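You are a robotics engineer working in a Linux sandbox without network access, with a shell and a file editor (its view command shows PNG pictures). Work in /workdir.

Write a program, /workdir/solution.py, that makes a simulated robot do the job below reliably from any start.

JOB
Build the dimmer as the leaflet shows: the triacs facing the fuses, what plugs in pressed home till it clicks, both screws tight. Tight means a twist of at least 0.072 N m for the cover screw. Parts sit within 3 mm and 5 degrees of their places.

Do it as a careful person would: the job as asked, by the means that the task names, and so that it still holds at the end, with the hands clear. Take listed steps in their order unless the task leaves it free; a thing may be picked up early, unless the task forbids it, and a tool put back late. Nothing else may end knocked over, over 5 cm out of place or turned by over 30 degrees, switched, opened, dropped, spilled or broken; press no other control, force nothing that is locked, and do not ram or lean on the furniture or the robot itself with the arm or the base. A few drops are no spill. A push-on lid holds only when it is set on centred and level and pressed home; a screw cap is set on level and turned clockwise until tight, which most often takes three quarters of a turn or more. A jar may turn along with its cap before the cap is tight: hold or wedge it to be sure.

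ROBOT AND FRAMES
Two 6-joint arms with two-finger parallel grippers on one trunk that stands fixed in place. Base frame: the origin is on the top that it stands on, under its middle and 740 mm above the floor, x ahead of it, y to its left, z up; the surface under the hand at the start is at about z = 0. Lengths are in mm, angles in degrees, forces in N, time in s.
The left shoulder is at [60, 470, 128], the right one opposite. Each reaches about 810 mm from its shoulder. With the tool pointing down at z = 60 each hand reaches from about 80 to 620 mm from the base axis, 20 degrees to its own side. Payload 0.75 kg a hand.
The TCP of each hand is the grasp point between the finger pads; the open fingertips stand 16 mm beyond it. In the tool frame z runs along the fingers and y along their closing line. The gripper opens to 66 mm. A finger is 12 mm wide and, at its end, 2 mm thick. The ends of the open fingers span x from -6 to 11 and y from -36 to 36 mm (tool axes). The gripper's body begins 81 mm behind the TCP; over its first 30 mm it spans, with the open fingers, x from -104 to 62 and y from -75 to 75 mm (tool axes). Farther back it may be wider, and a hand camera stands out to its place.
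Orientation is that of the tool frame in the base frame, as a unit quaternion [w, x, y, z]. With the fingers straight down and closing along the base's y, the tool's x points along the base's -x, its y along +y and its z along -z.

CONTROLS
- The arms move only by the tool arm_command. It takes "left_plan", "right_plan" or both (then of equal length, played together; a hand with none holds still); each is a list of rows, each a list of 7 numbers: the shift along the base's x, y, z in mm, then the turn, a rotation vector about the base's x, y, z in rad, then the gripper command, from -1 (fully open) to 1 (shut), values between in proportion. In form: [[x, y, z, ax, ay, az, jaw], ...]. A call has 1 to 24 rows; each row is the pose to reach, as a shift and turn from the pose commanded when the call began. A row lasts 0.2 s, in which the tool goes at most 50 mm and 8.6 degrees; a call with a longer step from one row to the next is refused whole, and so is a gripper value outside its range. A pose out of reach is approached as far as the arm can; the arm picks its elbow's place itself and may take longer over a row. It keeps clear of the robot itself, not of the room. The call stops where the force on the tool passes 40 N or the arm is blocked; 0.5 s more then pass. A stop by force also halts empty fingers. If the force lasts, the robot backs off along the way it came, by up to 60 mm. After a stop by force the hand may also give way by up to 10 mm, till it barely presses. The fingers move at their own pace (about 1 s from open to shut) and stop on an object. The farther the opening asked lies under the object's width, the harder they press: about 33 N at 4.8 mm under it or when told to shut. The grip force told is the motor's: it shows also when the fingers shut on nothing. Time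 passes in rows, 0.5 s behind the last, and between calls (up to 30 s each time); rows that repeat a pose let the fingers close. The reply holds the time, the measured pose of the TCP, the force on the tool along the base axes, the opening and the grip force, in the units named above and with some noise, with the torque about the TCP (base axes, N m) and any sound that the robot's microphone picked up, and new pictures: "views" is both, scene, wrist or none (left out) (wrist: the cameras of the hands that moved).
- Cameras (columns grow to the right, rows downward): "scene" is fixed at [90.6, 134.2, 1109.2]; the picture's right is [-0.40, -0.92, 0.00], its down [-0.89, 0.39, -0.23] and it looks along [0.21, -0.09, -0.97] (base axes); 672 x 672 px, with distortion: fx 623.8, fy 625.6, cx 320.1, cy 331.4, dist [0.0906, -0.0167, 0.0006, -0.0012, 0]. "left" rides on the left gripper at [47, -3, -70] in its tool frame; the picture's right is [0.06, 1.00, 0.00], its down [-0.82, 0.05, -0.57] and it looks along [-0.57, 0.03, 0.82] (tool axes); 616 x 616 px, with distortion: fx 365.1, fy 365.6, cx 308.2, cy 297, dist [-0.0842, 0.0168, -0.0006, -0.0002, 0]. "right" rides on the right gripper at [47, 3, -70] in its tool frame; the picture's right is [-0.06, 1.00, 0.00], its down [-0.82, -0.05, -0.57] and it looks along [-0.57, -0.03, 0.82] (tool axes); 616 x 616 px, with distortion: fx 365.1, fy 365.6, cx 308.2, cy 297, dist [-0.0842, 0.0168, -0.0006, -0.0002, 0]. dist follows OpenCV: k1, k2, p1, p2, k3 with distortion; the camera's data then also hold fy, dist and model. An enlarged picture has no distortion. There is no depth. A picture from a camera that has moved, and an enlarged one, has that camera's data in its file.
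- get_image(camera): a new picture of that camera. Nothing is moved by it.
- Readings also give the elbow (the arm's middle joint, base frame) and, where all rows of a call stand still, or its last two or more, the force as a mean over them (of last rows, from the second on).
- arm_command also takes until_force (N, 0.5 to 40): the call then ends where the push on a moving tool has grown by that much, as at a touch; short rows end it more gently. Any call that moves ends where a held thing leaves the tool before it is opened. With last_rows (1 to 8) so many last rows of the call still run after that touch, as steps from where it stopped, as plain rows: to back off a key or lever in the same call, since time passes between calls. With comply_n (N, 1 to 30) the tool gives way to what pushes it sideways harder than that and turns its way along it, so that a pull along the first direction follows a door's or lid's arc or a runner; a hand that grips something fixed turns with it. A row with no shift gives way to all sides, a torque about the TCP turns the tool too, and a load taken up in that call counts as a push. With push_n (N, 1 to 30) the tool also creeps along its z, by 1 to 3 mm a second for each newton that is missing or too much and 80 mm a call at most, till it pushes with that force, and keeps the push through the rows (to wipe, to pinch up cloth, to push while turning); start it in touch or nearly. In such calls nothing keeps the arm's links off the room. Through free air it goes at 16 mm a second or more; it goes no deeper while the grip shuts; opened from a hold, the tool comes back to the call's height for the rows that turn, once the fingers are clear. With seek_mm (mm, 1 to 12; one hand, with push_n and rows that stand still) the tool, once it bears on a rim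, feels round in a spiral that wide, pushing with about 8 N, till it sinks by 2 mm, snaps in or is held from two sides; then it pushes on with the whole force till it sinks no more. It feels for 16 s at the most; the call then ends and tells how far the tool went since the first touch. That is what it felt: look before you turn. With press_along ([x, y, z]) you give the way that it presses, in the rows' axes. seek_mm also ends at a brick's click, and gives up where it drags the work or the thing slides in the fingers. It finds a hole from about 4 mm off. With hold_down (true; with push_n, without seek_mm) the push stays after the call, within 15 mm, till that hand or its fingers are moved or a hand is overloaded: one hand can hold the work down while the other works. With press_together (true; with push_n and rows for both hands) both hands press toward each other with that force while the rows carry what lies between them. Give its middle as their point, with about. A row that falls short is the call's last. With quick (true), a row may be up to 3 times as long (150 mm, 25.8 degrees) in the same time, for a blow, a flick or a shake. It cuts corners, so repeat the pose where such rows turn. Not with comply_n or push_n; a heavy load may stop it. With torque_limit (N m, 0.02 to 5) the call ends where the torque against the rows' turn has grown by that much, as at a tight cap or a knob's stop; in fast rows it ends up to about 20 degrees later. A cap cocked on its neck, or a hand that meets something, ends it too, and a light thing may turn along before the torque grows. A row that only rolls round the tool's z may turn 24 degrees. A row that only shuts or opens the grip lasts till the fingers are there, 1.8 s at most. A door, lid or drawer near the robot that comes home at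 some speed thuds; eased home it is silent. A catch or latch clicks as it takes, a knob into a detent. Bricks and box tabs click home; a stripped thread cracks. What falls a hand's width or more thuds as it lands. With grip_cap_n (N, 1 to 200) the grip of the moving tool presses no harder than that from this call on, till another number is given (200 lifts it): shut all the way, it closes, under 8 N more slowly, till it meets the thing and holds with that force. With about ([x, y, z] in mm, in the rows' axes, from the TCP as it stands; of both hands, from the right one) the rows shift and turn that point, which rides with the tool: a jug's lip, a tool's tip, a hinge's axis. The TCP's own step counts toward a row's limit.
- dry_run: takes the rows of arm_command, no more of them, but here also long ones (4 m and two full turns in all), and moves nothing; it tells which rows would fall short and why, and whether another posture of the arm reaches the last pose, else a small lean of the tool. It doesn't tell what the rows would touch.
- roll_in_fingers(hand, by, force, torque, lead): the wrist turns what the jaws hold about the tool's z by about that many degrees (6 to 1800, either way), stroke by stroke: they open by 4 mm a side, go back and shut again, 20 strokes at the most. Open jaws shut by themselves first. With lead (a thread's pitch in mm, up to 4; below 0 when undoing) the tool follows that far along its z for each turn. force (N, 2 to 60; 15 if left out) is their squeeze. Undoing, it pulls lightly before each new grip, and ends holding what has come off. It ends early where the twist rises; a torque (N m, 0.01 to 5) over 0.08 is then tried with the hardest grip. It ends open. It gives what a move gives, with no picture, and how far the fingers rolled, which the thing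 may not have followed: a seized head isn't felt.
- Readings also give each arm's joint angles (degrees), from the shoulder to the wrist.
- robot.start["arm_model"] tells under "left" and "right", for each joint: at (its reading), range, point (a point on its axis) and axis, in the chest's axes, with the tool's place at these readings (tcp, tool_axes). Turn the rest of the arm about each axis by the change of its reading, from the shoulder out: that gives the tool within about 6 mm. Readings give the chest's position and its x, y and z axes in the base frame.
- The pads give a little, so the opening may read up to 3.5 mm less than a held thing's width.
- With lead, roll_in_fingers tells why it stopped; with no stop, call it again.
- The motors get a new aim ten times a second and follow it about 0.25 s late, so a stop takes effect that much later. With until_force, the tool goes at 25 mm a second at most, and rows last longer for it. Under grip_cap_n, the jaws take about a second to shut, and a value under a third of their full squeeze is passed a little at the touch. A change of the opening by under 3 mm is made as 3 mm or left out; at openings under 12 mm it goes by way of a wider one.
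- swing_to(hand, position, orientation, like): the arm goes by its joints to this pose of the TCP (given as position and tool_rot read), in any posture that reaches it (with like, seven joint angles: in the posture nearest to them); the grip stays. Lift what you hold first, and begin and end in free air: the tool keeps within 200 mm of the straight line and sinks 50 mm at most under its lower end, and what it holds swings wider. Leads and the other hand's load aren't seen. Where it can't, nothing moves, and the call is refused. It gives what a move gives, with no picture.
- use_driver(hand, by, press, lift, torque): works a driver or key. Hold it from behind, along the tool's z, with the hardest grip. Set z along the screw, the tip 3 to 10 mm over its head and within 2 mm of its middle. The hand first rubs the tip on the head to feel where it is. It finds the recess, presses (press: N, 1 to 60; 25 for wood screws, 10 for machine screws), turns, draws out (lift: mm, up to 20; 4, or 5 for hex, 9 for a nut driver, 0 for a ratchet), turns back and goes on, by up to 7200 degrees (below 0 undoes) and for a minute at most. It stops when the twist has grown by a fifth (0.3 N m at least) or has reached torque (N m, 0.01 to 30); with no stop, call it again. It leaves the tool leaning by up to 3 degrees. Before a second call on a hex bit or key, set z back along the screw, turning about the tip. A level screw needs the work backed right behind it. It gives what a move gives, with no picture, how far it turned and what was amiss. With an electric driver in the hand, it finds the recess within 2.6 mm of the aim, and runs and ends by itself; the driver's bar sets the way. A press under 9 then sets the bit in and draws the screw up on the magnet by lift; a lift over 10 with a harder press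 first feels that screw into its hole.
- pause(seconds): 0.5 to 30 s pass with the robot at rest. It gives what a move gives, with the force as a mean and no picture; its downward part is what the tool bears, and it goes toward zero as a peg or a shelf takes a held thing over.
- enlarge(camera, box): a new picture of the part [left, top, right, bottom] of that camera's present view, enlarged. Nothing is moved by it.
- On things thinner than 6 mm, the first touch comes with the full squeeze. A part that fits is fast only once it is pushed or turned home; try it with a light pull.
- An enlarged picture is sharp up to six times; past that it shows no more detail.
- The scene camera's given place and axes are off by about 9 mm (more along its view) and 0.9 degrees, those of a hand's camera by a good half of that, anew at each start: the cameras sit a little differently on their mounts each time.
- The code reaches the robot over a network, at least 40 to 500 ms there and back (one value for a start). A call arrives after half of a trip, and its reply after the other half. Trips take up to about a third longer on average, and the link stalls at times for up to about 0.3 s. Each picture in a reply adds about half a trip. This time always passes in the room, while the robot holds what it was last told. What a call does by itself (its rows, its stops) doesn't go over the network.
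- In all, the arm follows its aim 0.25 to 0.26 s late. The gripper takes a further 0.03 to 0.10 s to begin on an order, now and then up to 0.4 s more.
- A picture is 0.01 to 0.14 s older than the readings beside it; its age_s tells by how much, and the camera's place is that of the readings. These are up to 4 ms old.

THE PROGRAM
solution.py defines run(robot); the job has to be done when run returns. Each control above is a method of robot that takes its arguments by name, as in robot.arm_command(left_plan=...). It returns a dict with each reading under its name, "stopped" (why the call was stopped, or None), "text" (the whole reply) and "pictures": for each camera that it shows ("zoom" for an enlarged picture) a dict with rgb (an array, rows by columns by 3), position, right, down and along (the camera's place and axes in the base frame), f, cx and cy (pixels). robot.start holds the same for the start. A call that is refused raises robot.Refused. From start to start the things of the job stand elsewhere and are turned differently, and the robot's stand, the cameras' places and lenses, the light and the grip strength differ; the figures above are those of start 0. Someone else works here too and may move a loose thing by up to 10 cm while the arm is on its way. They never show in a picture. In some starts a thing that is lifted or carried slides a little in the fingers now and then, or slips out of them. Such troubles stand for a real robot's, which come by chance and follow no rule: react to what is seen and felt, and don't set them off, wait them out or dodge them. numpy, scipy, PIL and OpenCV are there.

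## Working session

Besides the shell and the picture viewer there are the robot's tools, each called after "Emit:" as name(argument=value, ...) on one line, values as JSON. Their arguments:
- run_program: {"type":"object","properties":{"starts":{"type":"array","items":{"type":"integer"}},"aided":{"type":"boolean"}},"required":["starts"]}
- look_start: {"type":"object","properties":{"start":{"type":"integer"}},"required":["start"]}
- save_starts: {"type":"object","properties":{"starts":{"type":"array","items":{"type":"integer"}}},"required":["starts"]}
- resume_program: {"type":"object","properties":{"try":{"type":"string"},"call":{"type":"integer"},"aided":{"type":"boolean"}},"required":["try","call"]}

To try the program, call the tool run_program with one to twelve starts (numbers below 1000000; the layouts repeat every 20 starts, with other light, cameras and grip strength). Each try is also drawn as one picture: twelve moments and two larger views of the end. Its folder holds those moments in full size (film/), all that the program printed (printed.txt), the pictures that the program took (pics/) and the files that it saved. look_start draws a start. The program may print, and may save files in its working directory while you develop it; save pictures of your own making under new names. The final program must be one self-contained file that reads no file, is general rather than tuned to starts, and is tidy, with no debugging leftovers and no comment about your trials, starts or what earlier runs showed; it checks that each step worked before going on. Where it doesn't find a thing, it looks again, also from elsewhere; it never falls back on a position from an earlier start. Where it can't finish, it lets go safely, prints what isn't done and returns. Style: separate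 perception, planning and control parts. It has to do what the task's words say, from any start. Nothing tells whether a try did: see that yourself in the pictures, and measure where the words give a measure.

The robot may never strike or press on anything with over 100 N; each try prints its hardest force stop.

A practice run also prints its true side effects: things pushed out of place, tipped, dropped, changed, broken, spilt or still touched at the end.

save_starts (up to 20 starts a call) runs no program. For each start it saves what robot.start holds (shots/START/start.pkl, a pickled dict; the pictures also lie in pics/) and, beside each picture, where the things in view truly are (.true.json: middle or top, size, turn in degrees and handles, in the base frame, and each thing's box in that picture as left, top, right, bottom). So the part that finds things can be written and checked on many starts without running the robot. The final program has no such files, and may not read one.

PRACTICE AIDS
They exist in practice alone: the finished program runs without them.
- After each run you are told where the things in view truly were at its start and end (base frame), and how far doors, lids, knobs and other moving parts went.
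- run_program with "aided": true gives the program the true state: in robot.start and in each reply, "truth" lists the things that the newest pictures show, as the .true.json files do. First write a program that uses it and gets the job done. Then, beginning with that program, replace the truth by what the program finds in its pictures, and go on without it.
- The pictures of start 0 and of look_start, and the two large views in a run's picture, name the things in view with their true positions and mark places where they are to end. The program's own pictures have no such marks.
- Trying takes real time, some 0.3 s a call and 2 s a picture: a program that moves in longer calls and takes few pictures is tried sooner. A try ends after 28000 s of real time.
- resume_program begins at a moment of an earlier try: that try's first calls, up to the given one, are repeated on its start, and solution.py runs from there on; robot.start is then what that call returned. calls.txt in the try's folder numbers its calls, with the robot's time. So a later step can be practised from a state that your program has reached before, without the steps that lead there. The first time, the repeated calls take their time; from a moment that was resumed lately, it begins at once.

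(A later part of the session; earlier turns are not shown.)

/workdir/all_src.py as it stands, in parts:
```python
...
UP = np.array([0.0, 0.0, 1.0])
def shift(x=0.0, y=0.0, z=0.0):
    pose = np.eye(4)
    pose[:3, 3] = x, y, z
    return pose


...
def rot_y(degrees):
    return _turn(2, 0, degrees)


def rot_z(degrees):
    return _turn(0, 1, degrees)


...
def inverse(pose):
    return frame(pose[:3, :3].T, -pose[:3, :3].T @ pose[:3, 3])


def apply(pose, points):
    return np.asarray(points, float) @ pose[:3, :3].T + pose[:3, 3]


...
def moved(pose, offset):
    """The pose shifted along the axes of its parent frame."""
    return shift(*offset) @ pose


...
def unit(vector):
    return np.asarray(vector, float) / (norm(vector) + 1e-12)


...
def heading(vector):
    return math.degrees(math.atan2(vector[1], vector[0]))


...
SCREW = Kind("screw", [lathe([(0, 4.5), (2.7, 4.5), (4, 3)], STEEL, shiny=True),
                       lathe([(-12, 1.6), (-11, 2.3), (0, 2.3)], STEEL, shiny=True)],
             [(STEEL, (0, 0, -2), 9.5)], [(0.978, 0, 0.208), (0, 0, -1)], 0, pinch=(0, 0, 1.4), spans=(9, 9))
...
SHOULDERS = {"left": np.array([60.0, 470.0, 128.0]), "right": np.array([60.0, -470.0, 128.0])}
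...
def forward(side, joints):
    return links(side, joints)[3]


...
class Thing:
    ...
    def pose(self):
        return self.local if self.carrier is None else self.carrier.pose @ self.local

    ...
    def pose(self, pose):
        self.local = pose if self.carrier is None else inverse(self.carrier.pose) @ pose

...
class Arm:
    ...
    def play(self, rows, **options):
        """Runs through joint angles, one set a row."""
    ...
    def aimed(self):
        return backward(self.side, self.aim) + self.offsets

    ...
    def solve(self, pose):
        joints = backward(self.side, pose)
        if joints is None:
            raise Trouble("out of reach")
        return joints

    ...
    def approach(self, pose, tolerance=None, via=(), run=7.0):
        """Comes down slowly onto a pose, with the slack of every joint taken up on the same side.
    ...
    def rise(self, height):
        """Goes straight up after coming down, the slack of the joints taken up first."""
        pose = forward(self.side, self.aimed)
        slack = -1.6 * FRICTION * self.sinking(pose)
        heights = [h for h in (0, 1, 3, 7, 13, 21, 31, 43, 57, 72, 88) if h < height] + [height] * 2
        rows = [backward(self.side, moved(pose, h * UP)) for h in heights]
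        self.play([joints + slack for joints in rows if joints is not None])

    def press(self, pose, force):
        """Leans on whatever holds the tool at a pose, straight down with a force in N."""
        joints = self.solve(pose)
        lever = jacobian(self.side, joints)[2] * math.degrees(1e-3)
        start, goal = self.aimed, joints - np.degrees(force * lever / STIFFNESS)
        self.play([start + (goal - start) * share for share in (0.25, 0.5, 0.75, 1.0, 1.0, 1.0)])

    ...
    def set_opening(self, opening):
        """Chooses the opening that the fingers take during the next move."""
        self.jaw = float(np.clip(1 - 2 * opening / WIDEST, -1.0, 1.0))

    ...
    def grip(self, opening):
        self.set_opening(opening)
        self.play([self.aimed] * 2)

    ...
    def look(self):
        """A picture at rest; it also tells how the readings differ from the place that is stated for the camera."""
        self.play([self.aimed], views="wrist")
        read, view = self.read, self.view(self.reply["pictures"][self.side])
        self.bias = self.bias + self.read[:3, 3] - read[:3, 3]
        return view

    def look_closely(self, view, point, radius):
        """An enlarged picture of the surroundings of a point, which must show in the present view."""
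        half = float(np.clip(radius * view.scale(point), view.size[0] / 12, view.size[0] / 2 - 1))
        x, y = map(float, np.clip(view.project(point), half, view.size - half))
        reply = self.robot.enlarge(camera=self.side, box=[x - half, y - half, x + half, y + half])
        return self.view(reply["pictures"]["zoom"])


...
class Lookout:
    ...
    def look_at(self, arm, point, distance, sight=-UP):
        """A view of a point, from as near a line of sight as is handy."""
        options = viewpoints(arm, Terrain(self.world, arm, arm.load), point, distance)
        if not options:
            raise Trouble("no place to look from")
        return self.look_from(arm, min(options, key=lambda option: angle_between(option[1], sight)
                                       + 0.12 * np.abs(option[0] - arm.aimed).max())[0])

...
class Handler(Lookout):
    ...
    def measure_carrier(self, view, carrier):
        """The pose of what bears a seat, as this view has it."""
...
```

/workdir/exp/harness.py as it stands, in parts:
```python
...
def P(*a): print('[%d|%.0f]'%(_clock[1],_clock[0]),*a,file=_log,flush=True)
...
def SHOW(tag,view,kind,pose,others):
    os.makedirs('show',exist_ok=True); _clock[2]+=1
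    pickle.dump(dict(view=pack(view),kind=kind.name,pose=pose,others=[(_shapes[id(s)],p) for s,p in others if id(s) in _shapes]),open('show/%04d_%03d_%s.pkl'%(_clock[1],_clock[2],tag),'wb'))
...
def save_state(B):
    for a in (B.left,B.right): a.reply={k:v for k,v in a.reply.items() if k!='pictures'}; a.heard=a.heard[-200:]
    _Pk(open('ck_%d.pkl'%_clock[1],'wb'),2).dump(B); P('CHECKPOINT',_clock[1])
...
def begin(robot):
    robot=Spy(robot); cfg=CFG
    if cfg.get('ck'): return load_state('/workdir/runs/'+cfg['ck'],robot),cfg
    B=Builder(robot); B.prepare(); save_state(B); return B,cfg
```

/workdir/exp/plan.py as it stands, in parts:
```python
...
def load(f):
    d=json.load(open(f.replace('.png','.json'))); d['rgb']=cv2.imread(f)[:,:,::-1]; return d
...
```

View /workdir/start0/pics/000_scene.png

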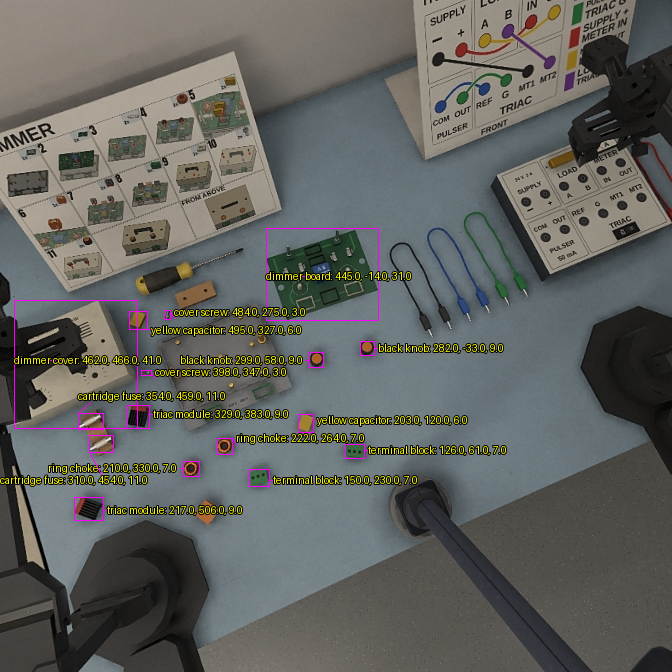

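```bash
cd /workdir && python3 - <<'E'
import json
for s in range(20):
    t=json.load(open(f'shots/{s}/pics/000_scene.true.json'))['things']
    out=[]
    for x in t:
        if any(k in x['name'] for k in ('driver','rack','base','block','holder')) and 'terminal' not in x['name']:
            out.append((x['name'],x.get('centre') or x.get('top'),x.get('yaw'),x.get('handles') or x.get('handle')))
    print(s,out)
print([x for x in json.load(open('shots/0/pics/000_scene.true.json'))['things'] if 'driver' in x['name']])
E
ls runs | tail -5; ls start0/pics pics
```

```text
0 []
1 []
2 []
3 []
4 []
5 []
6 []
7 []
8 []
9 []
10 []
11 []
12 []
13 []
14 []
15 []
16 []
17 []
18 []
19 []
[]
033_start0
034_start0
035_start0
036_start0
037_start0
pics:

start0/pics:
000_left.json
000_left.png
000_right.json
000_right.png
000_scene.json
000_scene.png
```

```bash
cd /workdir && python3 - <<'E'
import json,glob
d=json.load(open('shots/0/pics/000_scene.true.json'))
print(d.keys())
for x in d['things'][:3]: print(x)
names=set()
for f in glob.glob('shots/*/pics/*.true.json'):
    for x in json.load(open(f))['things']: names.add(x['name'])
print(names)
for k in d:
    if k!='things': print(k,str(d[k])[:1500])
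E
grep -l -i "screwdriver" -r runs/*/*.txt | head; grep -i "screwdriver" -r runs/035_start0/*.txt | head -5 | cut -c1-600; ls runs/035_start0 | head -20
```

```text
dict_keys(['time_s', 'things'])
{'name': 'dimmer board', 'centre': [445.0, -14.0, 31.0], 'size': [178.0, 126.0, 62.0], 'yaw': 86.0, 'tilt': 0, 'foot_top_z': [0.0, 62.0], 'box': [266, 228, 378, 320]}
{'name': 'ring choke', 'centre': [222.0, 264.0, 7.0], 'size': [26.0, 25.0, 13.0], 'yaw': -60.0, 'tilt': 0, 'foot_top_z': [0.0, 13.0], 'box': [217, 438, 232, 454]}
{'name': 'ring choke', 'centre': [210.0, 330.0, 7.0], 'size': [26.0, 25.0, 13.0], 'yaw': -109.0, 'tilt': 0, 'foot_top_z': [0.0, 13.0], 'box': [183, 461, 199, 476]}
{'black knob', 'orange relay', 'terminal block', 'triac module', 'cartridge fuse', 'ring choke', 'cover screw', 'dimmer cover', 'yellow capacitor', 'dimmer board'}
time_s 0.0
runs/036_start0/log.txt
calls.txt
ck_668.pkl
ck_721.pkl
film
film.png
log.txt
pics
printed.txt
show
solution.py
```

```bash
cd /workdir && python3 - <<'E'
import cv2,numpy as np
ims=[]
for s in range(20):
    im=cv2.imread(f'shots/{s}/pics/000_scene.png')
    ims.append(cv2.resize(im[130:480,20:420],(400,350)))
cv2.imwrite('/tmp/a.png',np.vstack([np.hstack(ims[i:i+5]) for i in range(0,20,5)]))
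E
```

```text
(no output)
```

View /tmp/a.png

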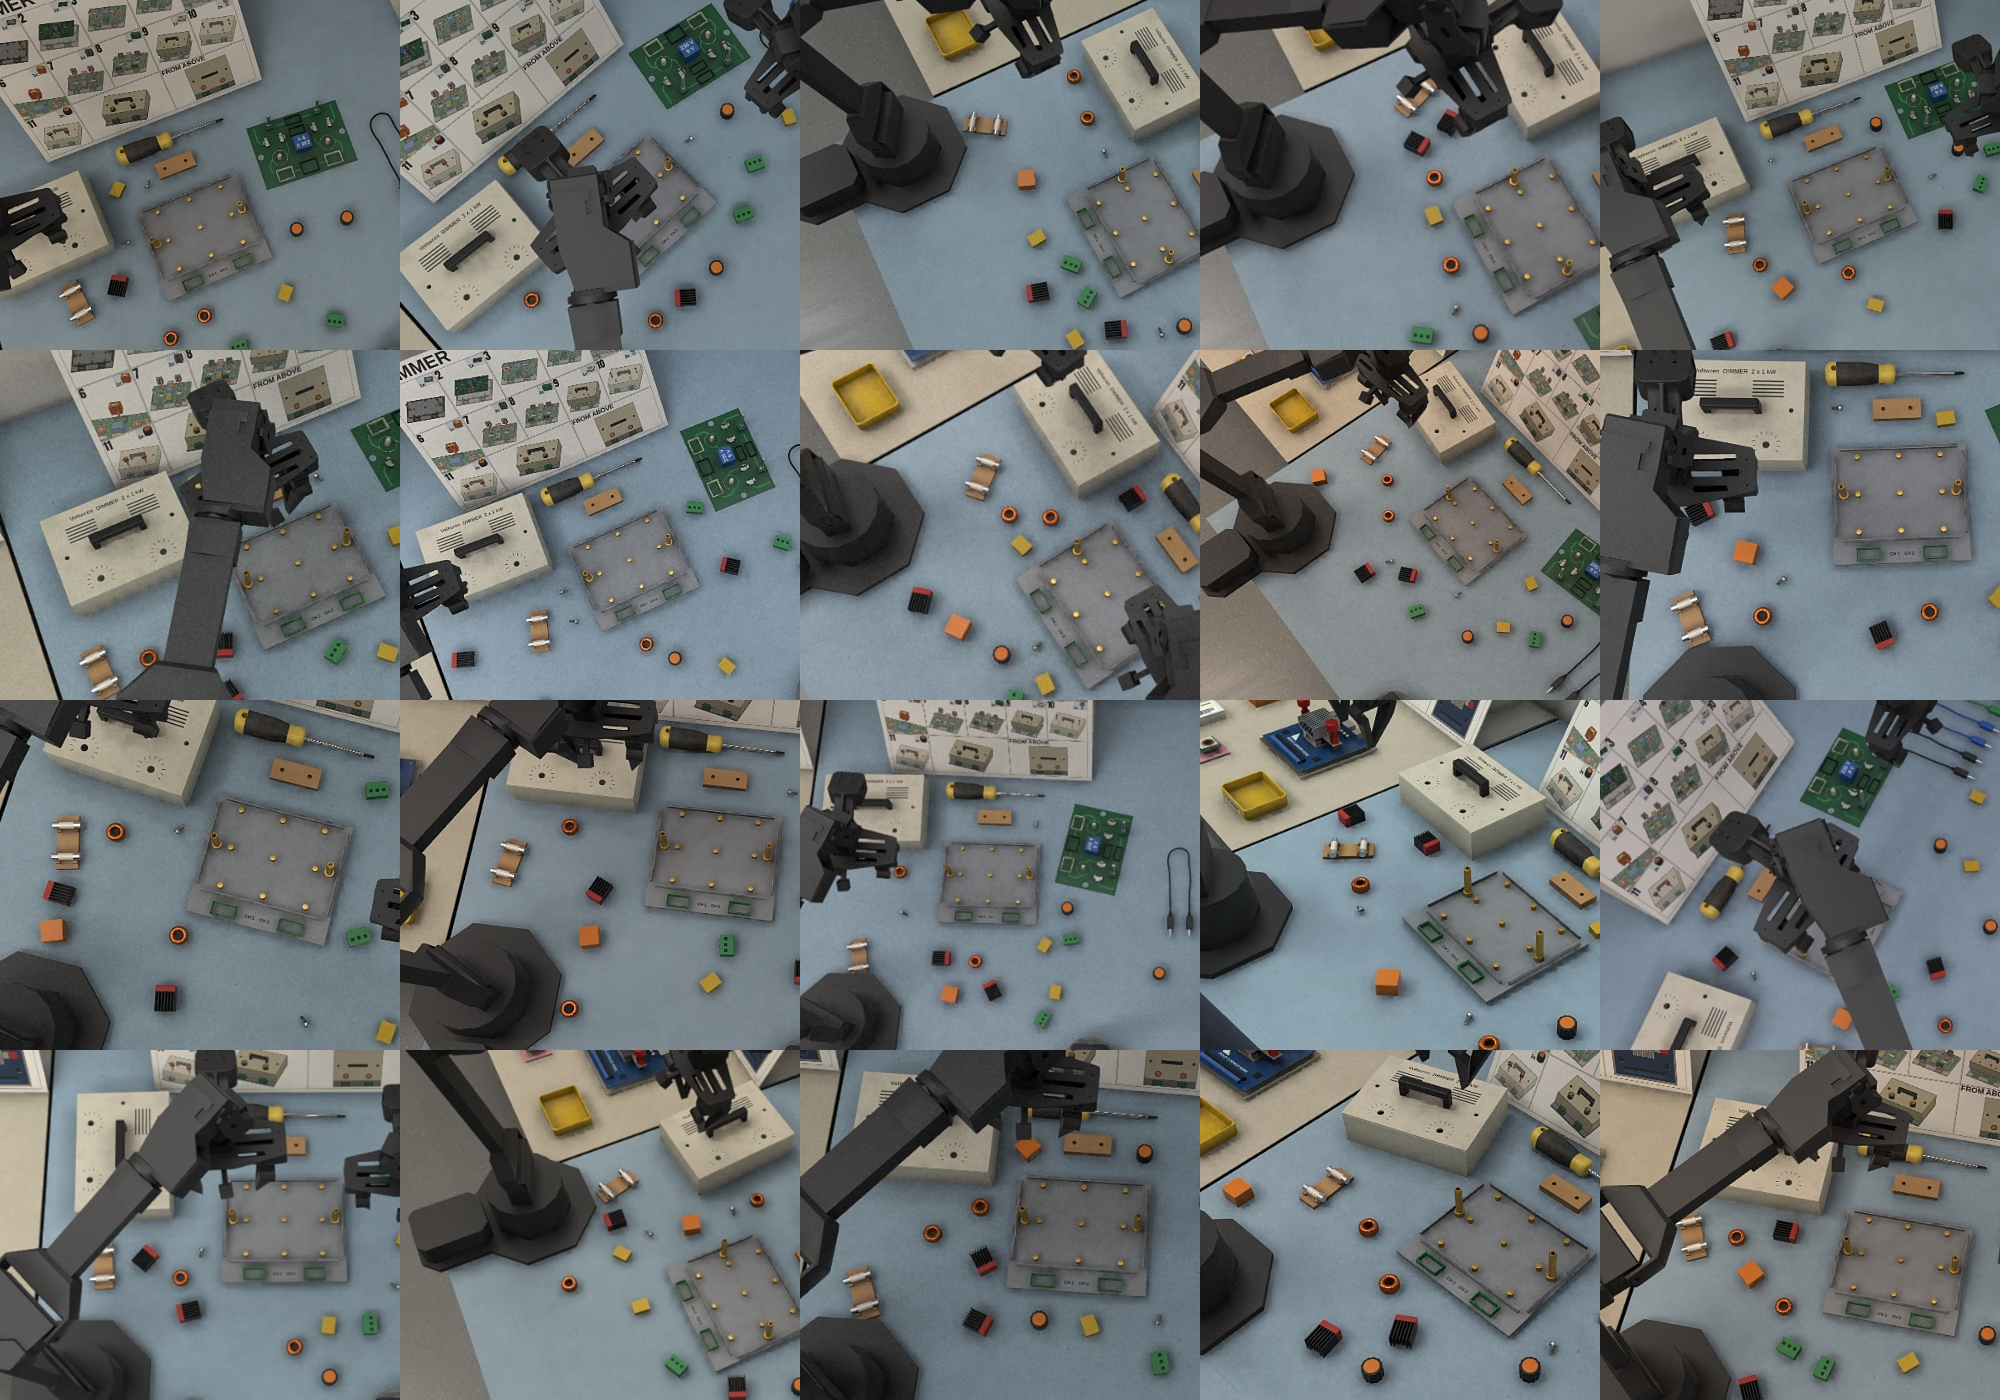

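```bash
cd /workdir && grep -i screwdriver runs/036_start0/log.txt | cut -c1-1800 | head -3; cat runs/035_start0/log.txt | cut -c1-220 | tail -40
```

```text
[722|1588] [{'name': 'cover screw', 'centre': [398.0, 347.0, 3.0], 'size': [9.0, 9.0, 16.0], 'yaw': 127.0, 'tilt': 78, 'foot_top_z': [-4.0, 11.0]}, {'name': 'cover screw', 'centre': [370.0, 295.0, 57.0], 'size': [9.0, 9.0, 16.0], 'yaw': 170.0, 'tilt': 0, 'foot_top_z': [49.0, 65.0]}, {'name': 'screw rack', 'centre': [497.0, 215.0, 6.0], 'size': [70.0, 30.0, 11.0], 'yaw': -90.0, 'tilt': 0, 'foot_top_z': [0.0, 11.0]}, {'name': 'cross screwdriver', 'centre': [547.0, 203.0, 15.0], 'size': [204.0, 34.0, 31.0], 'yaw': -90.0, 'tilt': 0, 'foot_top_z': [0.0, 31.0], 'handles': [[547.0, 260.0, 15.0]]}]
[641|1440] start [ 1.32  0.71 17.07] [-0.5 -0.2  3.4]
[645|1447] stroke 1 7.7 7.7 [ 0.89  0.81 16.42] 149.0 [-0.003, -0.014, -0.016, -0.052] [ 1.4 -1.  10.2]
[648|1454]    back -0.067
[650|1455]   carrier cover 0.81 726 [ 0.24  0.16  0.09 -0.06 -0.   -0.02]
[651|1459]     app [-0.67  0.03 -0.2 ] [-0.05 -0.11  0.19  0.   -0.13  0.02]
[651|1459] start [ 2.54 -0.57 16.2 ] [-0.1 -0.5  6.1]
[655|1466] stroke 2 7.7 7.7 [ 2.18  0.74 16.23] 149.0 [0.014, -0.011, -0.021, -0.034] [ 0.6 -0.4 12.9]
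[658|1472]    back -0.068
[660|1473]   carrier cover 0.79 715 [-0.34 -0.16 -0.32 -0.17  0.28  0.05]
[661|1477]     app [-0.18 -0.14  0.02] [ 0.03  0.02 -0.03 -0.14  0.07  0.11]
[661|1477] start [ 2.17 -0.27 16.42] [ 0.2 -1.1  3.2]
[665|1484] stroke 3 7.9 7.7 [ 2.03  0.3  16.45] 149.0 [0.004, -0.002, -0.052, -0.138] [-1.4  0.6  7.6]
[668|1490]    back 0.004
[668|1490] CHECKPOINT 668
[670|1492]   carrier cover 0.8 716 [ 0.33  0.25 -0.03 -0.1   0.1  -0.03]
[671|1495]     app [0.47 0.24 0.07] [ 0.07  0.01 -0.03 -0.   -0.04 -0.1 ]
[671|1495] start [ 2.17  0.54 16.47] [ 1.  -0.1  6.9]
[675|1502] stroke 4 7.9 7.7 [-1.2   0.81 16.34] 149.0 [-0.017, -0.094, -0.113, -0.126] [ 4.3 -2.1  8.6]
[678|1509]    back -0.017
[680|1510]   carrier cover 0.81 729 [-0.15 -0.02  0.01 -0.07  0.05 -0.01]
[681|1514]     app [ 0.09  0.33 -0.22] [-0.08  0.04 -0.01  0.27  0.03 -0.11]
[681|1514] start [ 2.49  0.29 16.17] [-0.4  0.1  4.9]
[685|1521] stroke 5 7.7 7.7 [-1.51  0.74 16.32] 149.0 [-0.002, -0.095, -0.135, -0.116] [ 4.9 -3.7  8.7]
[688|1527]    back -0.033
[690|1528]   carrier cover 0.8 720 [-0.02 -0.22 -0.18 -0.18  0.23  0.01]
[691|1532]     app [-0.72 -0.    0.13] [-0.06 -0.15  0.17  0.   -0.07 -0.07]
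[691|1532] start [ 2.54 -0.62 16.53] [-1.1 -0.1  5.2]
[695|1539] stroke 6 7.7 7.9 [-0.76  0.43 16.69] 149.0 [-0.004, -0.084, -0.111, -0.092] [ 5.6 -1.8  8.1]
[698|1546]    back -0.03
[700|1547]   carrier cover 0.79 715 [ 0.02 -0.13 -0.23 -0.18  0.28  0.04]
[701|1550]     app [ 0.21 -0.07  0.32] [ 0.01  0.04 -0.13 -0.    0.14  0.09]
[701|1550] start [ 2.05  0.14 16.72] [ 0.3 -0.2  3.4]
[705|1557] stroke 7 7.7 7.7 [-0.96  0.36 16.59] 149.0 [-0.004, -0.111, -0.091, -0.085] [ 6.4 -2.5  7.3]
[708|1564]    back -0.024
[710|1565]   carrier cover 0.81 725 [-0.13  0.39 -0.41 -0.2   0.28  0.01]
[711|1568]     app [ 0.53 -0.15  0.52] [ 0.03  0.08 -0.21 -0.01  0.2   0.06]
[711|1568] start [ 1.83  0.38 16.92] [ 0.4 -0.4  2.4]
[715|1576] stroke 8 7.7 7.9 [-0.94  0.76 16.4 ] 148.0 [-0.034, -0.065, -0.133, -0.124] [ 3.1 -1.3  6.7]
[718|1583]    back -0.061
[721|1587] CHECKPOINT 721
```

```bash
cd /workdir && cat exp/e23.py exp/e22.py; cat runs/037_start0/log.txt | cut -c1-250 | head -30; cat runs/036_start0/log.txt | grep -v "name" | cut -c1-200 | head -40; head -5 runs/035_start0/calls.txt; grep -n "" runs/035_start0/calls.txt | sed -n '575,580p' | cut -c1-200
```

```text
def zoom(B,arm,tag,p,r=16,kind=None,pose=None):
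    v=arm.look(); z=arm.look_closely(v,p,r); SHOW(tag,z,kind or SCREW,pose if pose is not None else shift(*p),[]); return v,z
def roll(arm,deg,sink=0,n=None,off=0,still=0,**kw):
    n=n or math.ceil(abs(deg)/23.5); T=forward(arm.side,arm.aimed)
    arm.play([arm.solve(moved(T@shift(off)@rot_z(deg*min(k,n)/n)@shift(-off),-sink*min(k,n)/n*UP)) for k in range(1,n+1+still)],**kw)
def tz(arm): return round(float(np.dot(arm.reply['left_moment'],arm.read[:3,2])),3)
def run(robot):
    try:
        B,cfg=begin(robot); arm=B.left; seat=B.seats[13]; th=seat.thing; car=th.carrier
        arm.set_opening(19)
        for k in range(9):
            v,z=zoom(B,arm,'at',th.pose[:3,3],12,SCREW,th.pose); pose=B.measure_carrier(v,car); hole=apply(car.pose,(-80,0,52))
            turn=rot_z(heading(hole-SHOULDERS['left'])+150)@rot_y(180)
            tool=shift(*hole+0.4*UP)@turn@shift(-2.2,0,-16)
            arm.approach(tool,1.2); P('start',apply(inverse(arm.pose),hole),arm.force)
            arm.grip(0); o=arm.opening; m=[tz(arm)]
            try:
                for part in range(3): roll(arm,100,0.2,off=2.2); m.append(tz(arm))
            except Trouble as e: pass
            P('stroke',k,o,arm.opening,apply(inverse(arm.pose),hole),arm.joints[5].round(),m,arm.force)
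            arm.grip(19); arm.rise(5); roll(arm,-150-arm.aimed[5],off=2.2); P('   back',tz(arm))
            if k==3: save_state(B)
        zoom(B,arm,'at',hole,12,SCREW,th.pose); arm.rise(30); save_state(B)
    except Exception: P(traceback.format_exc())
def zoom(B,arm,tag,p,r=16,kind=None,pose=None):
    a=arm.read; v=arm.look(); b=arm.read; z=arm.look_closely(v,p,r); c=arm.read
    P('reads',tw(inverse(a)@b),tw(inverse(b)@c)); SHOW(tag,z,kind or SCREW,pose if pose is not None else shift(*p),[]); return v,z
def run(robot):
    try:
        B,cfg=begin(robot); arm=B.left; seat=B.seats[13]; th=seat.thing; car=th.carrier
        th.local=moved(th.local,-UP)
        head=th.pose[:3,3]; pl=Planner(B.world,(arm,),th)
        for roll in range(0,360,20):
            tool=shift(*head+(0,0,16+0.4))@rot_z(roll)@rot_y(180); low=moved(tool,-5.5*UP)
            j=arm.reach(tool); P(roll,j,pl.terrain(arm,th).clearance(Probe(18),tool),pl.terrain(arm,th).clearance(Probe(18),low))
        best=min(range(0,360,10),key=lambda r:abs(backward('left',shift(*head+(0,0,16))@rot_z(r)@rot_y(180))[5]))
        turn=rot_z(best)@rot_y(180)
        arm.set_opening(20); B.hover(arm,shift(*head+(0,0,16+20))@turn)
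        v,z=zoom(B,arm,'over',head,14,SCREW,th.pose); B.measure_carrier(v,car); head=th.pose[:3,3]
        tool=shift(*head+(0,0,16-0.5))@turn
        arm.approach(moved(tool,6*UP),0.6); arm.glide(tool,2.0); P('at',arm.pose[:3,3]-tool[:3,3],arm.joints)
        zoom(B,arm,'at',head,14,SCREW,th.pose)
        save_state(B)
    except Exception: P(traceback.format_exc())
[722|1588]   carrier cover 0.9 808 [ 0.33 -0.38 -0.24 -0.17  0.17 -0.12]
[725|1594]     app [-0.49 -0.52 -1.33] [ 0.12  0.18  0.06 -0.47 -0.09  0.27]
[733|1605] open 40 18.7 18.9 [-0.09 -0.07 -0.07 -0.09 -0.07 -0.06 -0.08] -0.073 [-2.28  0.58  3.25] [-4.95  2.24  6.63] [ 0.11 -0.39 16.54]
[737|1610]    yaw [170.0]
[738|1614]     app [0.41 0.01 0.43] [ 0.08  0.1  -0.23 -0.1   0.26  0.06]
[746|1624] open -40 18.7 18.7 [ 0.   -0.03 -0.05 -0.   -0.02  0.03 -0.03] -0.017 [ 0.05 -0.59  2.96] [-1.23  0.34  0.92] [ 3.53  1.64 16.68]
[750|1630]    yaw [170.0]
[751|1633]     app [ 0.65 -0.44 -0.04] [ 0.04  0.21 -0.28 -0.1   0.2   0.26]
[759|1644] x3 40 7.7 7.9 [-0.16 -0.11 -0.06 -0.03 -0.02 -0.03 -0.06] -0.066 [ 0.59 -0.72  8.14] [-3.17  1.62  3.73] [ 2.65  0.01 16.38]
[763|1649]    yaw [170.0]
[764|1652]     app [-0.45  0.21  0.05] [-0.   -0.15  0.2  -0.01 -0.16 -0.08]
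[772|1663] x5.5 40 7.7 7.9 [-0.08 -0.07 -0.07 -0.05 -0.03 -0.04 -0.03] -0.056 [-1.45  0.41  4.25] [-4.15  1.68  4.64] [ 3.97 -0.73 16.54]
[775|1667] Traceback (most recent call last):
  File "solution.py", line 1876, in run
    arm.grip(19); arm.rise(5); roll(arm,-60-arm.aimed[5],off=off); P('   yaw',yaw(arm))
                               ~~~~^^^^^^^^^^^^^^^^^^^^^^^^^^^^^^
  File "solution.py", line 1856, in roll
    arm.play([arm.solve(moved(T@shift(off)@rot_z(deg*min(k,n)/n)@shift(-off),-sink*min(k,n)/n*UP)) for k in range(1,n+1+still)],**kw)
    ~~~~~~~~^^^^^^^^^^^^^^^^^^^^^^^^^^^^^^^^^^^^^^^^^^^^^^^^^^^^^^^^^^^^^^^^^^^^^^^^^^^^^^^^^^^^^^^^^^^^^^^^^^^^^^^^^^^^^^^^^^^^^^^^^
  File "solution.py", line 1414, in play
    self.note(self.robot.arm_command(**{self.side + "_plan": plan}, **options))
              ~~~~~~~~~~~~~~~~~~~~~~^^^^^^^^^^^^^^^^^^^^^^^^^^^^^^^^^^^^^^^^^^
  File "solution.py", line 1828, in call
    _clock[1]+=1; r=getattr(s._r,name)(**kw); _clock[0]=r.get('clock',_clock[0])
                    ~~~~~~~~~~~~~~~~~~^^^^^^
           ~~~~~~~~~~~~^^
[722|1588]   carrier cover 0.89 803 [ 0.32 -0.38 -0.25 -0.17  0.17 -0.13]
[725|1594]     app [ 0.1  -0.78 -0.27] [-0.01  0.14 -0.13 -0.18  0.05 -0.11]
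[727|1599] 0 0.35 ran 47 0.039 -0.051 [-2.7   1.78  6.25] [-4.7  2.3  5.2] [ 1.79 -0.5  16.61]
[731|1606]     app [-0.8  -0.39 -0.05] [ 0.02  0.    0.01 -0.28  0.13  0.44]
[733|1610] 0 0.3 ran 47 -0.029 -0.101 [-1.5   1.04  5.9 ] [-3.6  1.4  4.9] [ 1.6  -0.44 16.41]
[737|1618]     app [0.21 0.47 0.63] [ 0.27 -0.13  0.04 -0.38 -0.01  0.16]
[739|1623] 0 0.25 ran 47 0.014 -0.094 [-1.8   0.78  3.97] [-2.   1.4  7.4] [ 1.96 -0.63 16.56]
[743|1630]     app [ 0.5  -0.57  0.02] [ 0.01  0.11 -0.15 -0.09  0.02 -0.03]
[745|1636] 0 0.2 ran 47 0.014 0.007 [-2.07  0.97  6.36] [-2.   0.5  8. ] [ 2.17 -0.66 16.54]
[749|1643]     app [-0.3   0.54 -0.18] [0.   0.01 0.03 0.1  0.1  0.12]
[751|1649] 0 0.16 ran 47 -0.003 -0.066 [ 0.78 -0.47  5.79] [-1.6  0.4  7.6] [ 1.27 -0.52 16.35]
[755|1656]     app [-0.71  0.35  0.12] [-0.06 -0.06  0.05  0.1   0.15 -0.19]
[757|1661] 0 0.12 ran 48 -0.01 -0.067 [-1.58  0.38  4.46] [-4.1  1.3  4.8] [ 1.91 -0.46 16.45]
[761|1669]     app [0.5  0.03 0.7 ] [ 0.05 -0.06 -0.08  0.    0.03  0.08]
[763|1674] arm_command stopped in row 8 (left hand): the torque grew by the amount asked; the commanded pose is now the measured one
[763|1674] 0 0.09 STOP 41 0.037 0.036 [-2.97  1.7   4.58] [0.4 0.7 1.2] [ 2.61 -0.64 16.53]
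[767|1682]     app [ 0.28 -0.55  2.82] [-0.44 -0.31 -0.2   0.78  0.27 -1.59]
[768|1684]     app [ 0.41 -0.88  0.8 ] [ 0.05 -0.14  0.02 -0.28 -0.22  0.11]
[770|1688] 19 0.12 ran 47 -0.015 0.001 [ 0.67 -0.6   2.64] [-6.6  2.6  3.6] [ 0.77 -0.5  16.49]
[774|1696]     app [-0.1  -1.17  0.72] [-0.08 -0.04 -0.1  -0.18  0.04  0.04]
[775|1698]     app [0.6  0.04 0.5 ] [ 0.01  0.02 -0.14  0.1   0.09 -0.12]
[777|1703] 19 0.09 ran 48 -0.047 -0.058 [ 0.17 -0.32  2.83] [-3.5  2.4  5. ] [ 2.31 -1.83 16.44]
[781|1710]     app [0.1  0.13 0.42] [ 0.03 -0.   -0.09 -0.    0.14  0.2 ]
[783|1714] 19 0.06 ran 47 -0.018 -0.02 [-0.63  0.1   2.23] [-6.2  3.   4.9] [ 0.71 -0.38 16.37]
[787|1721]     app [ 0.5  -0.27  1.  ] [ 0.   -0.06 -0.14  0.    0.09 -0.08]
[789|1724] arm_command stopped in row 3 (left hand): the torque grew by the amount asked; the commanded pose is now the measured one
[789|1724] 19 0.04 STOP 12 -0.017 -0.0 [ 0.5  -0.61  2.97] [ 0.5 -0.3  1.5] [ 2.5  -0.33 16.42]
1 1.5 s arm_command
2 3.5 s arm_command
3 3.8 s get_image
4 7.1 s arm_command
5 7.5 s get_image
575:575 1307.0 s arm_command
576:576 1310.1 s arm_command
577:577 1312.9 s arm_command
578:578 1314.0 s arm_command
579:579 1314.4 s enlarge
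580:580 1317.6 s arm_command
```

```bash
cd /workdir && cat > exp/e26.py <<'E'
def roll(arm,deg,sink=0,n=None,off=0,still=0,**kw):
    n=n or math.ceil(abs(deg)/22); T=forward(arm.side,arm.aimed)
    arm.play([arm.solve(moved(T@shift(off)@rot_z(deg*min(k,n)/n)@shift(-off),-sink*min(k,n)/n*UP)) for k in range(1,n+1+still)],**kw)
def tz(arm): return round(float(np.dot(arm.reply['left_moment'],arm.read[:3,2])),3)
def yaw(arm):
    v=arm.look(); return v,[(t['yaw'],t['centre'][2]) for t in arm.reply['truth'] if t['name']=='cover screw' and t['centre'][2]>30]
def run(robot):
    try:
        B,cfg=begin(robot); arm=B.left; seat=B.seats[13]; th=seat.thing; car=th.carrier
        hole=apply(car.pose,(-80,0,52))
        for cap in (200,16):
            arm.set_opening(19); v,y=yaw(arm); B.measure_carrier(v,car); hole=apply(car.pose,(-80,0,52))
            turn=rot_z(heading(hole-SHOULDERS['left']))@rot_y(180)
            tool=shift(*hole+5*UP)@turn@shift(-3,0,-16); arm.approach(tool,0.8)
            arm.set_opening(0); arm.play([arm.aimed]*8,grip_cap_n=cap); P('gripped',cap,arm.opening,arm.reply['left_grasp_force'],y)
            stuck=arm.pose
            try:
                for f in (4,8,12,16,20,24,28,32,36):
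                    arm.press(stuck,f); P('pressed',f,arm.pose[:3,3]-stuck[:3,3],arm.force,arm.opening)
                    if arm.pose[2,3]-stuck[2,3]<-3.8: break
            except Trouble as e: P('stop',e)
            arm.press(arm.pose,0); arm.grip(19); arm.rise(8)
        for k,(cap,deg) in enumerate([(9,300)]*9+[(13,100)]*2+[(17,100)]*2+[(21,100)]*2+[(25,100)]*2+[(29,100)]*2+[(200,100)]*3):
            v,y=yaw(arm); B.measure_carrier(v,car); hole=apply(car.pose,(-80,0,52)); P('      yaw',y)
            turn=rot_z(heading(hole-SHOULDERS['left'])+deg/2)@rot_y(180)
            tool=shift(*hole+(0.7+max(0,3-0.6*k))*UP)@turn@shift(-3,0,-16)
            if k==0: roll(arm,-deg/2-arm.aimed[5],off=3)
            arm.approach(tool,1.2)
            arm.set_opening(0); arm.play([arm.aimed]*8,grip_cap_n=cap); o=arm.opening; g=arm.reply['left_grasp_force']; m=[tz(arm)]
            try:
                for part in range(deg//100): roll(arm,100,0,off=3); m.append(tz(arm))
            except Trouble as e: pass
            P('stroke',k,cap,g,o,arm.opening,apply(inverse(arm.pose),hole),m,arm.force)
            arm.grip(19); arm.rise(5); roll(arm,-(150 if k<8 else 50)-arm.aimed[5],off=3)
        P('      yaw',yaw(arm)[1])
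    except Exception: P(traceback.format_exc())
E
./res 033_start0 577 13 e26
```

```text
(no output)
```

Emit:
resume_program(try="033_start0", call=577, aided=true)

```text
start 0: the program ran to its end; ended at 1749 s after 205 calls; force stops 0; side effects: none; picture: runs/038_start0/film.png
truly, at the start (base frame, mm): dimmer board middle [445.0, -14.0, 31.0], turned 86.0 degrees; ring choke middle [222.0, 264.0, 7.0], turned -60.0 degrees; ring choke middle [210.0, 330.0, 7.0], turned -109.0 degrees; dimmer cover middle [462.0, 466.0, 41.0], turned -88.0 degrees; cartridge fuse middle [310.0, 454.0, 11.0], turned -84.0 degrees; triac module middle [217.0, 506.0, 9.0], turned -43.0 degrees; yellow capacitor middle [203.0, 120.0, 6.0], turned 137.0 degrees; terminal block middle [150.0, 230.0, 7.0], turned 82.0 degrees; black knob middle [282.0, -33.0, 9.0], turned 52.0 degrees; cover screw middle [398.0, 347.0, 3.0], turned 127.0 degrees; cartridge fuse middle [354.0, 459.0, 11.0], turned -84.0 degrees; triac module middle [329.0, 383.0, 9.0], turned -122.0 degrees; yellow capacitor middle [495.0, 327.0, 6.0], turned -44.0 degrees; terminal block middle [126.0, 61.0, 7.0], turned -120.0 degrees; black knob middle [299.0, 58.0, 9.0], turned -83.0 degrees; cover screw middle [484.0, 275.0, 3.0], turned 21.0 degrees
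truly, at the end (base frame, mm): dimmer board middle [369.0, 216.0, 47.0], turned -89.0 degrees; dimmer cover middle [370.0, 216.0, 49.0], turned -89.0 degrees; terminal block middle [282.0, 262.0, 19.0], turned -90.0 degrees; black knob middle [282.0, -33.0, 9.0], turned 52.0 degrees; terminal block middle [283.0, 168.0, 19.0], turned 90.0 degrees; black knob middle [299.0, 58.0, 9.0], turned -83.0 degrees; cover screw middle [368.0, 296.0, 57.0], turned 179.0 degrees; dimmer chassis middle [355.0, 216.0, 29.0], turned -89.0 degrees; screw rack middle [497.0, 215.0, 6.0], turned -90.0 degrees; fuse rest middle [331.0, 458.0, 5.0], turned -83.0 degrees; cross screwdriver middle [547.0, 203.0, 15.0], turned -90.0 degrees; triac test rig middle [375.0, -500.0, 30.0], turned -90.0 degrees; leaflet middle [689.0, 215.0, 133.0], turned -90.0 degrees; green plug middle [280.0, -343.0, 6.0], turned -90.0 degrees; green lead middle [378.0, -324.0, 3.0]; green plug middle [280.0, -305.0, 6.0], turned -90.0 degrees
```

```bash
cd /workdir && ./lg 038 "carrier"
```

```text
[581|1324] gripped 200 7.7 33.0 [(-132.0, 62.0)]
[582|1326] pressed 4 [0. 0. -0.2] [0.43 -1.33 8.45] 7.7
[583|1329] pressed 8 [0. -0.03 -0.38] [1.5 -1.95 10.64] 7.7
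[584|1331] pressed 12 [-0.3 -0.02 -0.48] [-0.1 -1.12 13.47] 7.7
[585|1333] pressed 16 [-0.29 -0.04 -0.67] [-2.03 0.66 17.05] 7.7
[586|1335] pressed 20 [-0.3 0.27 -1.16] [0.23 -0.83 18.72] 7.7
[587|1337] pressed 24 [-0.79 0.37 -3.53] [1.74 -1.28 18.49] 7.7
[588|1339] pressed 28 [-0.89 0.38 -3.93] [3.57 -2.82 19.42] 7.7
[596|1357] gripped 16 8.1 15.8 [(-137.0, 62.0)]
[597|1359] pressed 4 [0. 0. -0.1] [0.48 -0.34 7.64] 8.1
[598|1361] pressed 8 [0. -0. -1.09] [-0.23 -0.03 9.53] 8.1
[599|1363] pressed 12 [-0.5 0.1 -2.66] [1.87 -1.29 9.76] 8.1
[600|1365] pressed 16 [-0.39 0.2 -3.96] [3.21 -1.75 12.48] 8.1
[604|1372] yaw [(-139.0, 62.0)]
[610|1386] stroke 0 9 12.4 8.1 8.1 [4.53 -1.04 16.6] [-0.04, 0.003, 0.035, -0.024] [1.7 -2.3 5.1]
[614|1394] yaw [(-65.0, 61.0)]
[620|1408] stroke 1 9 22.6 8.1 8.1 [3.01 0.33 18.05] [-0.002, 0.011, 0.013, -0.082] [1.8 -1. 6.8]
[624|1416] yaw [(-1.0, 60.0)]
[632|1436] stroke 2 9 10.0 8.4 8.4 [2.74 0.44 16.8] [0.009, 0.051, -0.037, -0.069] [2.4 -0.8 5.8]
[636|1444] yaw [(80.0, 60.0)]
[641|1456] stroke 3 9 21.6 7.9 7.9 [3.06 0.52 16.78] [-0.043, 0.008, -0.095, -0.06] [1.7 -2.1 5.3]
[645|1464] yaw [(143.0, 59.0)]
[650|1476] stroke 4 9 21.5 7.9 7.9 [2.75 0.5 16.5] [0.004, -0.035, -0.044, -0.104] [1.3 -1.3 8.9]
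[654|1484] yaw [(-155.0, 59.0)]
[659|1496] stroke 5 9 11.4 8.4 8.4 [1.36 0.2 16.89] [-0.068, 0.028, -0.043, 0.008] [2.9 -2.6 8.5]
[663|1504] yaw [(-80.0, 58.0)]
[668|1516] stroke 6 9 8.0 8.4 8.6 [1.05 0.57 16.43] [-0.036, 0.05, -0.048, -0.037] [3.8 -2.9 8.5]
[672|1524] yaw [(0.0, 57.0)]
[677|1536] stroke 7 9 10.2 8.4 8.6 [-0.89 0.27 16.72] [-0.016, 0.009, -0.101, -0.056] [5.4 -3.5 7.7]
[681|1544] yaw [(-134.0, 57.0)]
[686|1555] stroke 8 9 16.9 8.1 8.1 [-0.34 0.56 16.56] [-0.026, -0.046, -0.057, -0.025] [6. -2.8 5.7]
[690|1563] yaw [(-147.0, 57.0)]
[693|1571] stroke 9 13 20.2 7.9 8.1 [4. 0.27 16.62] [-0.032, -0.072] [-4.3 2.6 5.6]
[697|1577] yaw [(-150.0, 57.0)]
[700|1585] stroke 10 13 23.7 7.9 7.9 [3.28 0.03 16.56] [-0.034, -0.084] [-6. 3. 5.8]
[704|1591] yaw [(-156.0, 57.0)]
[708|1602] stroke 11 17 23.8 7.9 7.9 [2.07 -0.07 16.28] [-0.022, 0.003] [-3.1 2.5 6.5]
[712|1608] yaw [(-159.0, 57.0)]
[715|1616] stroke 12 17 22.3 8.1 7.9 [1.72 0.45 16.42] [-0.013, -0.095] [-2.2 0.3 8.5]
[719|1622] yaw [(-161.0, 57.0)]
[722|1630] stroke 13 21 23.4 7.9 7.9 [1.88 0.01 16.54] [-0.013, -0.04] [-2.6 0.7 6.6]
[726|1637] yaw [(-163.0, 57.0)]
[729|1645] stroke 14 21 22.8 8.1 8.1 [2.5 0.21 16.18] [-0.035, -0.111] [-4.1 3.6 7.5]
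[733|1651] yaw [(-166.0, 57.0)]
[736|1659] stroke 15 25 23.6 7.9 7.9 [0.93 0.35 16.51] [0.001, -0.118] [-3.1 2.3 6.1]
[740|1665] yaw [(-168.0, 57.0)]
[743|1673] stroke 16 25 25.6 7.9 7.9 [2.13 0.42 16.55] [0.002, -0.008] [-4.6 2.8 6.4]
[747|1679] yaw [(-170.0, 57.0)]
[750|1687] stroke 17 29 27.0 7.7 7.9 [2.03 0.29 16.97] [0.005, -0.048] [-5.1 0.9 7.6]
[754|1693] yaw [(-172.0, 57.0)]
[757|1701] stroke 18 29 26.4 7.9 7.9 [2.14 0.23 16.5] [-0.036, -0.085] [-4.4 2.2 3.]
[761|1707] yaw [(-173.0, 57.0)]
[764|1715] stroke 19 200 33.4 7.7 7.7 [1.18 0.27 16.38] [-0.036, -0.119] [-5.1 1.4 6.]
[768|1721] yaw [(-176.0, 57.0)]
[771|1729] stroke 20 200 33.1 7.7 7.7 [1.56 0.24 16.68] [-0.024, -0.099] [-6.7 2.8 6.3]
[775|1735] yaw [(-178.0, 57.0)]
[778|1743] stroke 21 200 32.9 7.7 7.9 [1.42 0.28 16.47] [0.046, -0.119] [-3.5 1. 5.9]
[782|1749] yaw [(179.0, 57.0)]
```

```bash
cd /workdir && cat > exp/e27.py <<'E'
def run(robot):
    try:
        B,cfg=begin(robot); arm=B.left; arm.set_opening(66)
        mid=np.array([547,203,12.]); tip=np.array([547,106,4.]); h=np.array([547,255,15.])
        for p,d,s in ((mid,230,(0,0,-1)),(mid,220,(1,0,-1)),(mid,220,(0.4,-0.8,-1)),(tip,140,(0,0,-1)),(tip,140,(1,0,-1)),(tip,150,(0.6,0.6,-1)),(h,160,(1,0,-1)),(h,160,(0,0,-1))):
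            v=B.look_at(arm,p,d,unit(s)); SHOW('v',v,SCREW,shift(*p),[])
            z=arm.look_closely(v,p,{id(mid):110,id(tip):14,id(h):62}[id(p)]); SHOW('z',z,SCREW,shift(*p),[])
        save_state(B)
    except Exception: P(traceback.format_exc())
E
./res 035_start0 721 13 e27; cat exp/show.py
```

```text
# ./py exp/show.py RUN size cols [c] pattern...   (c: crop round the thing)
from dev import *
run,size,cols=sys.argv[1],int(sys.argv[2]),int(sys.argv[3]); pats=sys.argv[4:]; crop='c' in pats; raw='r' in pats; ims=[]
for p in pats:
    for f in sorted(glob.glob(glob.glob(f'/workdir/runs/{run}*')[0]+f'/show/*{p}*.pkl')) if len(p)>1 else ():
        v,k,pose,oth=loadshow(f)
        if crop: v=v.around(pose[:3,3],k.radius+10,20)
        im=overlay(v,[] if raw else [(k.solids,pose)],oth,size/v.size.max()); im=cv2.copyMakeBorder(im,0,max(0,size-im.shape[0]),0,max(0,size-im.shape[1]),0)[:size,:size].copy()
        cv2.putText(im,os.path.basename(f)[:-4],(4,16),0,0.5,(0,255,255),1); ims.append(im)
tile(ims,'/tmp/a.png',cols,size); print(len(ims))
```

Emit:
resume_program(try="035_start0", call=721)

```text
start 0: the program ran to its end; ended at 1630 s after 25 calls; force stops 0; side effects: none; picture: runs/039_start0/film.png
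truly, at the start (base frame, mm): dimmer board middle [445.0, -14.0, 31.0], turned 86.0 degrees; ring choke middle [222.0, 264.0, 7.0], turned -60.0 degrees; ring choke middle [210.0, 330.0, 7.0], turned -109.0 degrees; dimmer cover middle [462.0, 466.0, 41.0], turned -88.0 degrees; cartridge fuse middle [310.0, 454.0, 11.0], turned -84.0 degrees; triac module middle [217.0, 506.0, 9.0], turned -43.0 degrees; yellow capacitor middle [203.0, 120.0, 6.0], turned 137.0 degrees; terminal block middle [150.0, 230.0, 7.0], turned 82.0 degrees; black knob middle [282.0, -33.0, 9.0], turned 52.0 degrees; cover screw middle [398.0, 347.0, 3.0], turned 127.0 degrees; cartridge fuse middle [354.0, 459.0, 11.0], turned -84.0 degrees; triac module middle [329.0, 383.0, 9.0], turned -122.0 degrees; yellow capacitor middle [495.0, 327.0, 6.0], turned -44.0 degrees; terminal block middle [126.0, 61.0, 7.0], turned -120.0 degrees; black knob middle [299.0, 58.0, 9.0], turned -83.0 degrees; cover screw middle [484.0, 275.0, 3.0], turned 21.0 degrees
truly, at the end (base frame, mm): dimmer board middle [369.0, 215.0, 47.0], turned -90.0 degrees; dimmer cover middle [370.0, 215.0, 49.0], turned -90.0 degrees; terminal block middle [283.0, 262.0, 19.0], turned -90.0 degrees; black knob middle [282.0, -33.0, 9.0], turned 52.0 degrees; cover screw middle [398.0, 347.0, 3.0], turned 127.0 degrees; terminal block middle [283.0, 168.0, 19.0], turned 90.0 degrees; black knob middle [299.0, 58.0, 9.0], turned -83.0 degrees; cover screw middle [370.0, 295.0, 57.0], turned 170.0 degrees; cross screwdriver middle [547.0, 203.0, 15.0], turned -90.0 degrees; screw rack middle [497.0, 215.0, 6.0], turned -90.0 degrees; leaflet middle [689.0, 215.0, 133.0], turned -90.0 degrees; dimmer chassis middle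 [356.0, 215.0, 29.0], turned -90.0 degrees; triac test rig middle [375.0, -500.0, 30.0], turned -90.0 degrees; fuse rest middle [331.0, 458.0, 5.0], turned -83.0 degrees; green plug middle [280.0, -343.0, 6.0], turned -90.0 degrees; green lead middle [378.0, -324.0, 3.0]
```

```bash
cd /workdir && ./lg 039; ./py exp/show.py 039 500 4 r _z
```

```text
[746|1630] CHECKPOINT 746
8
```

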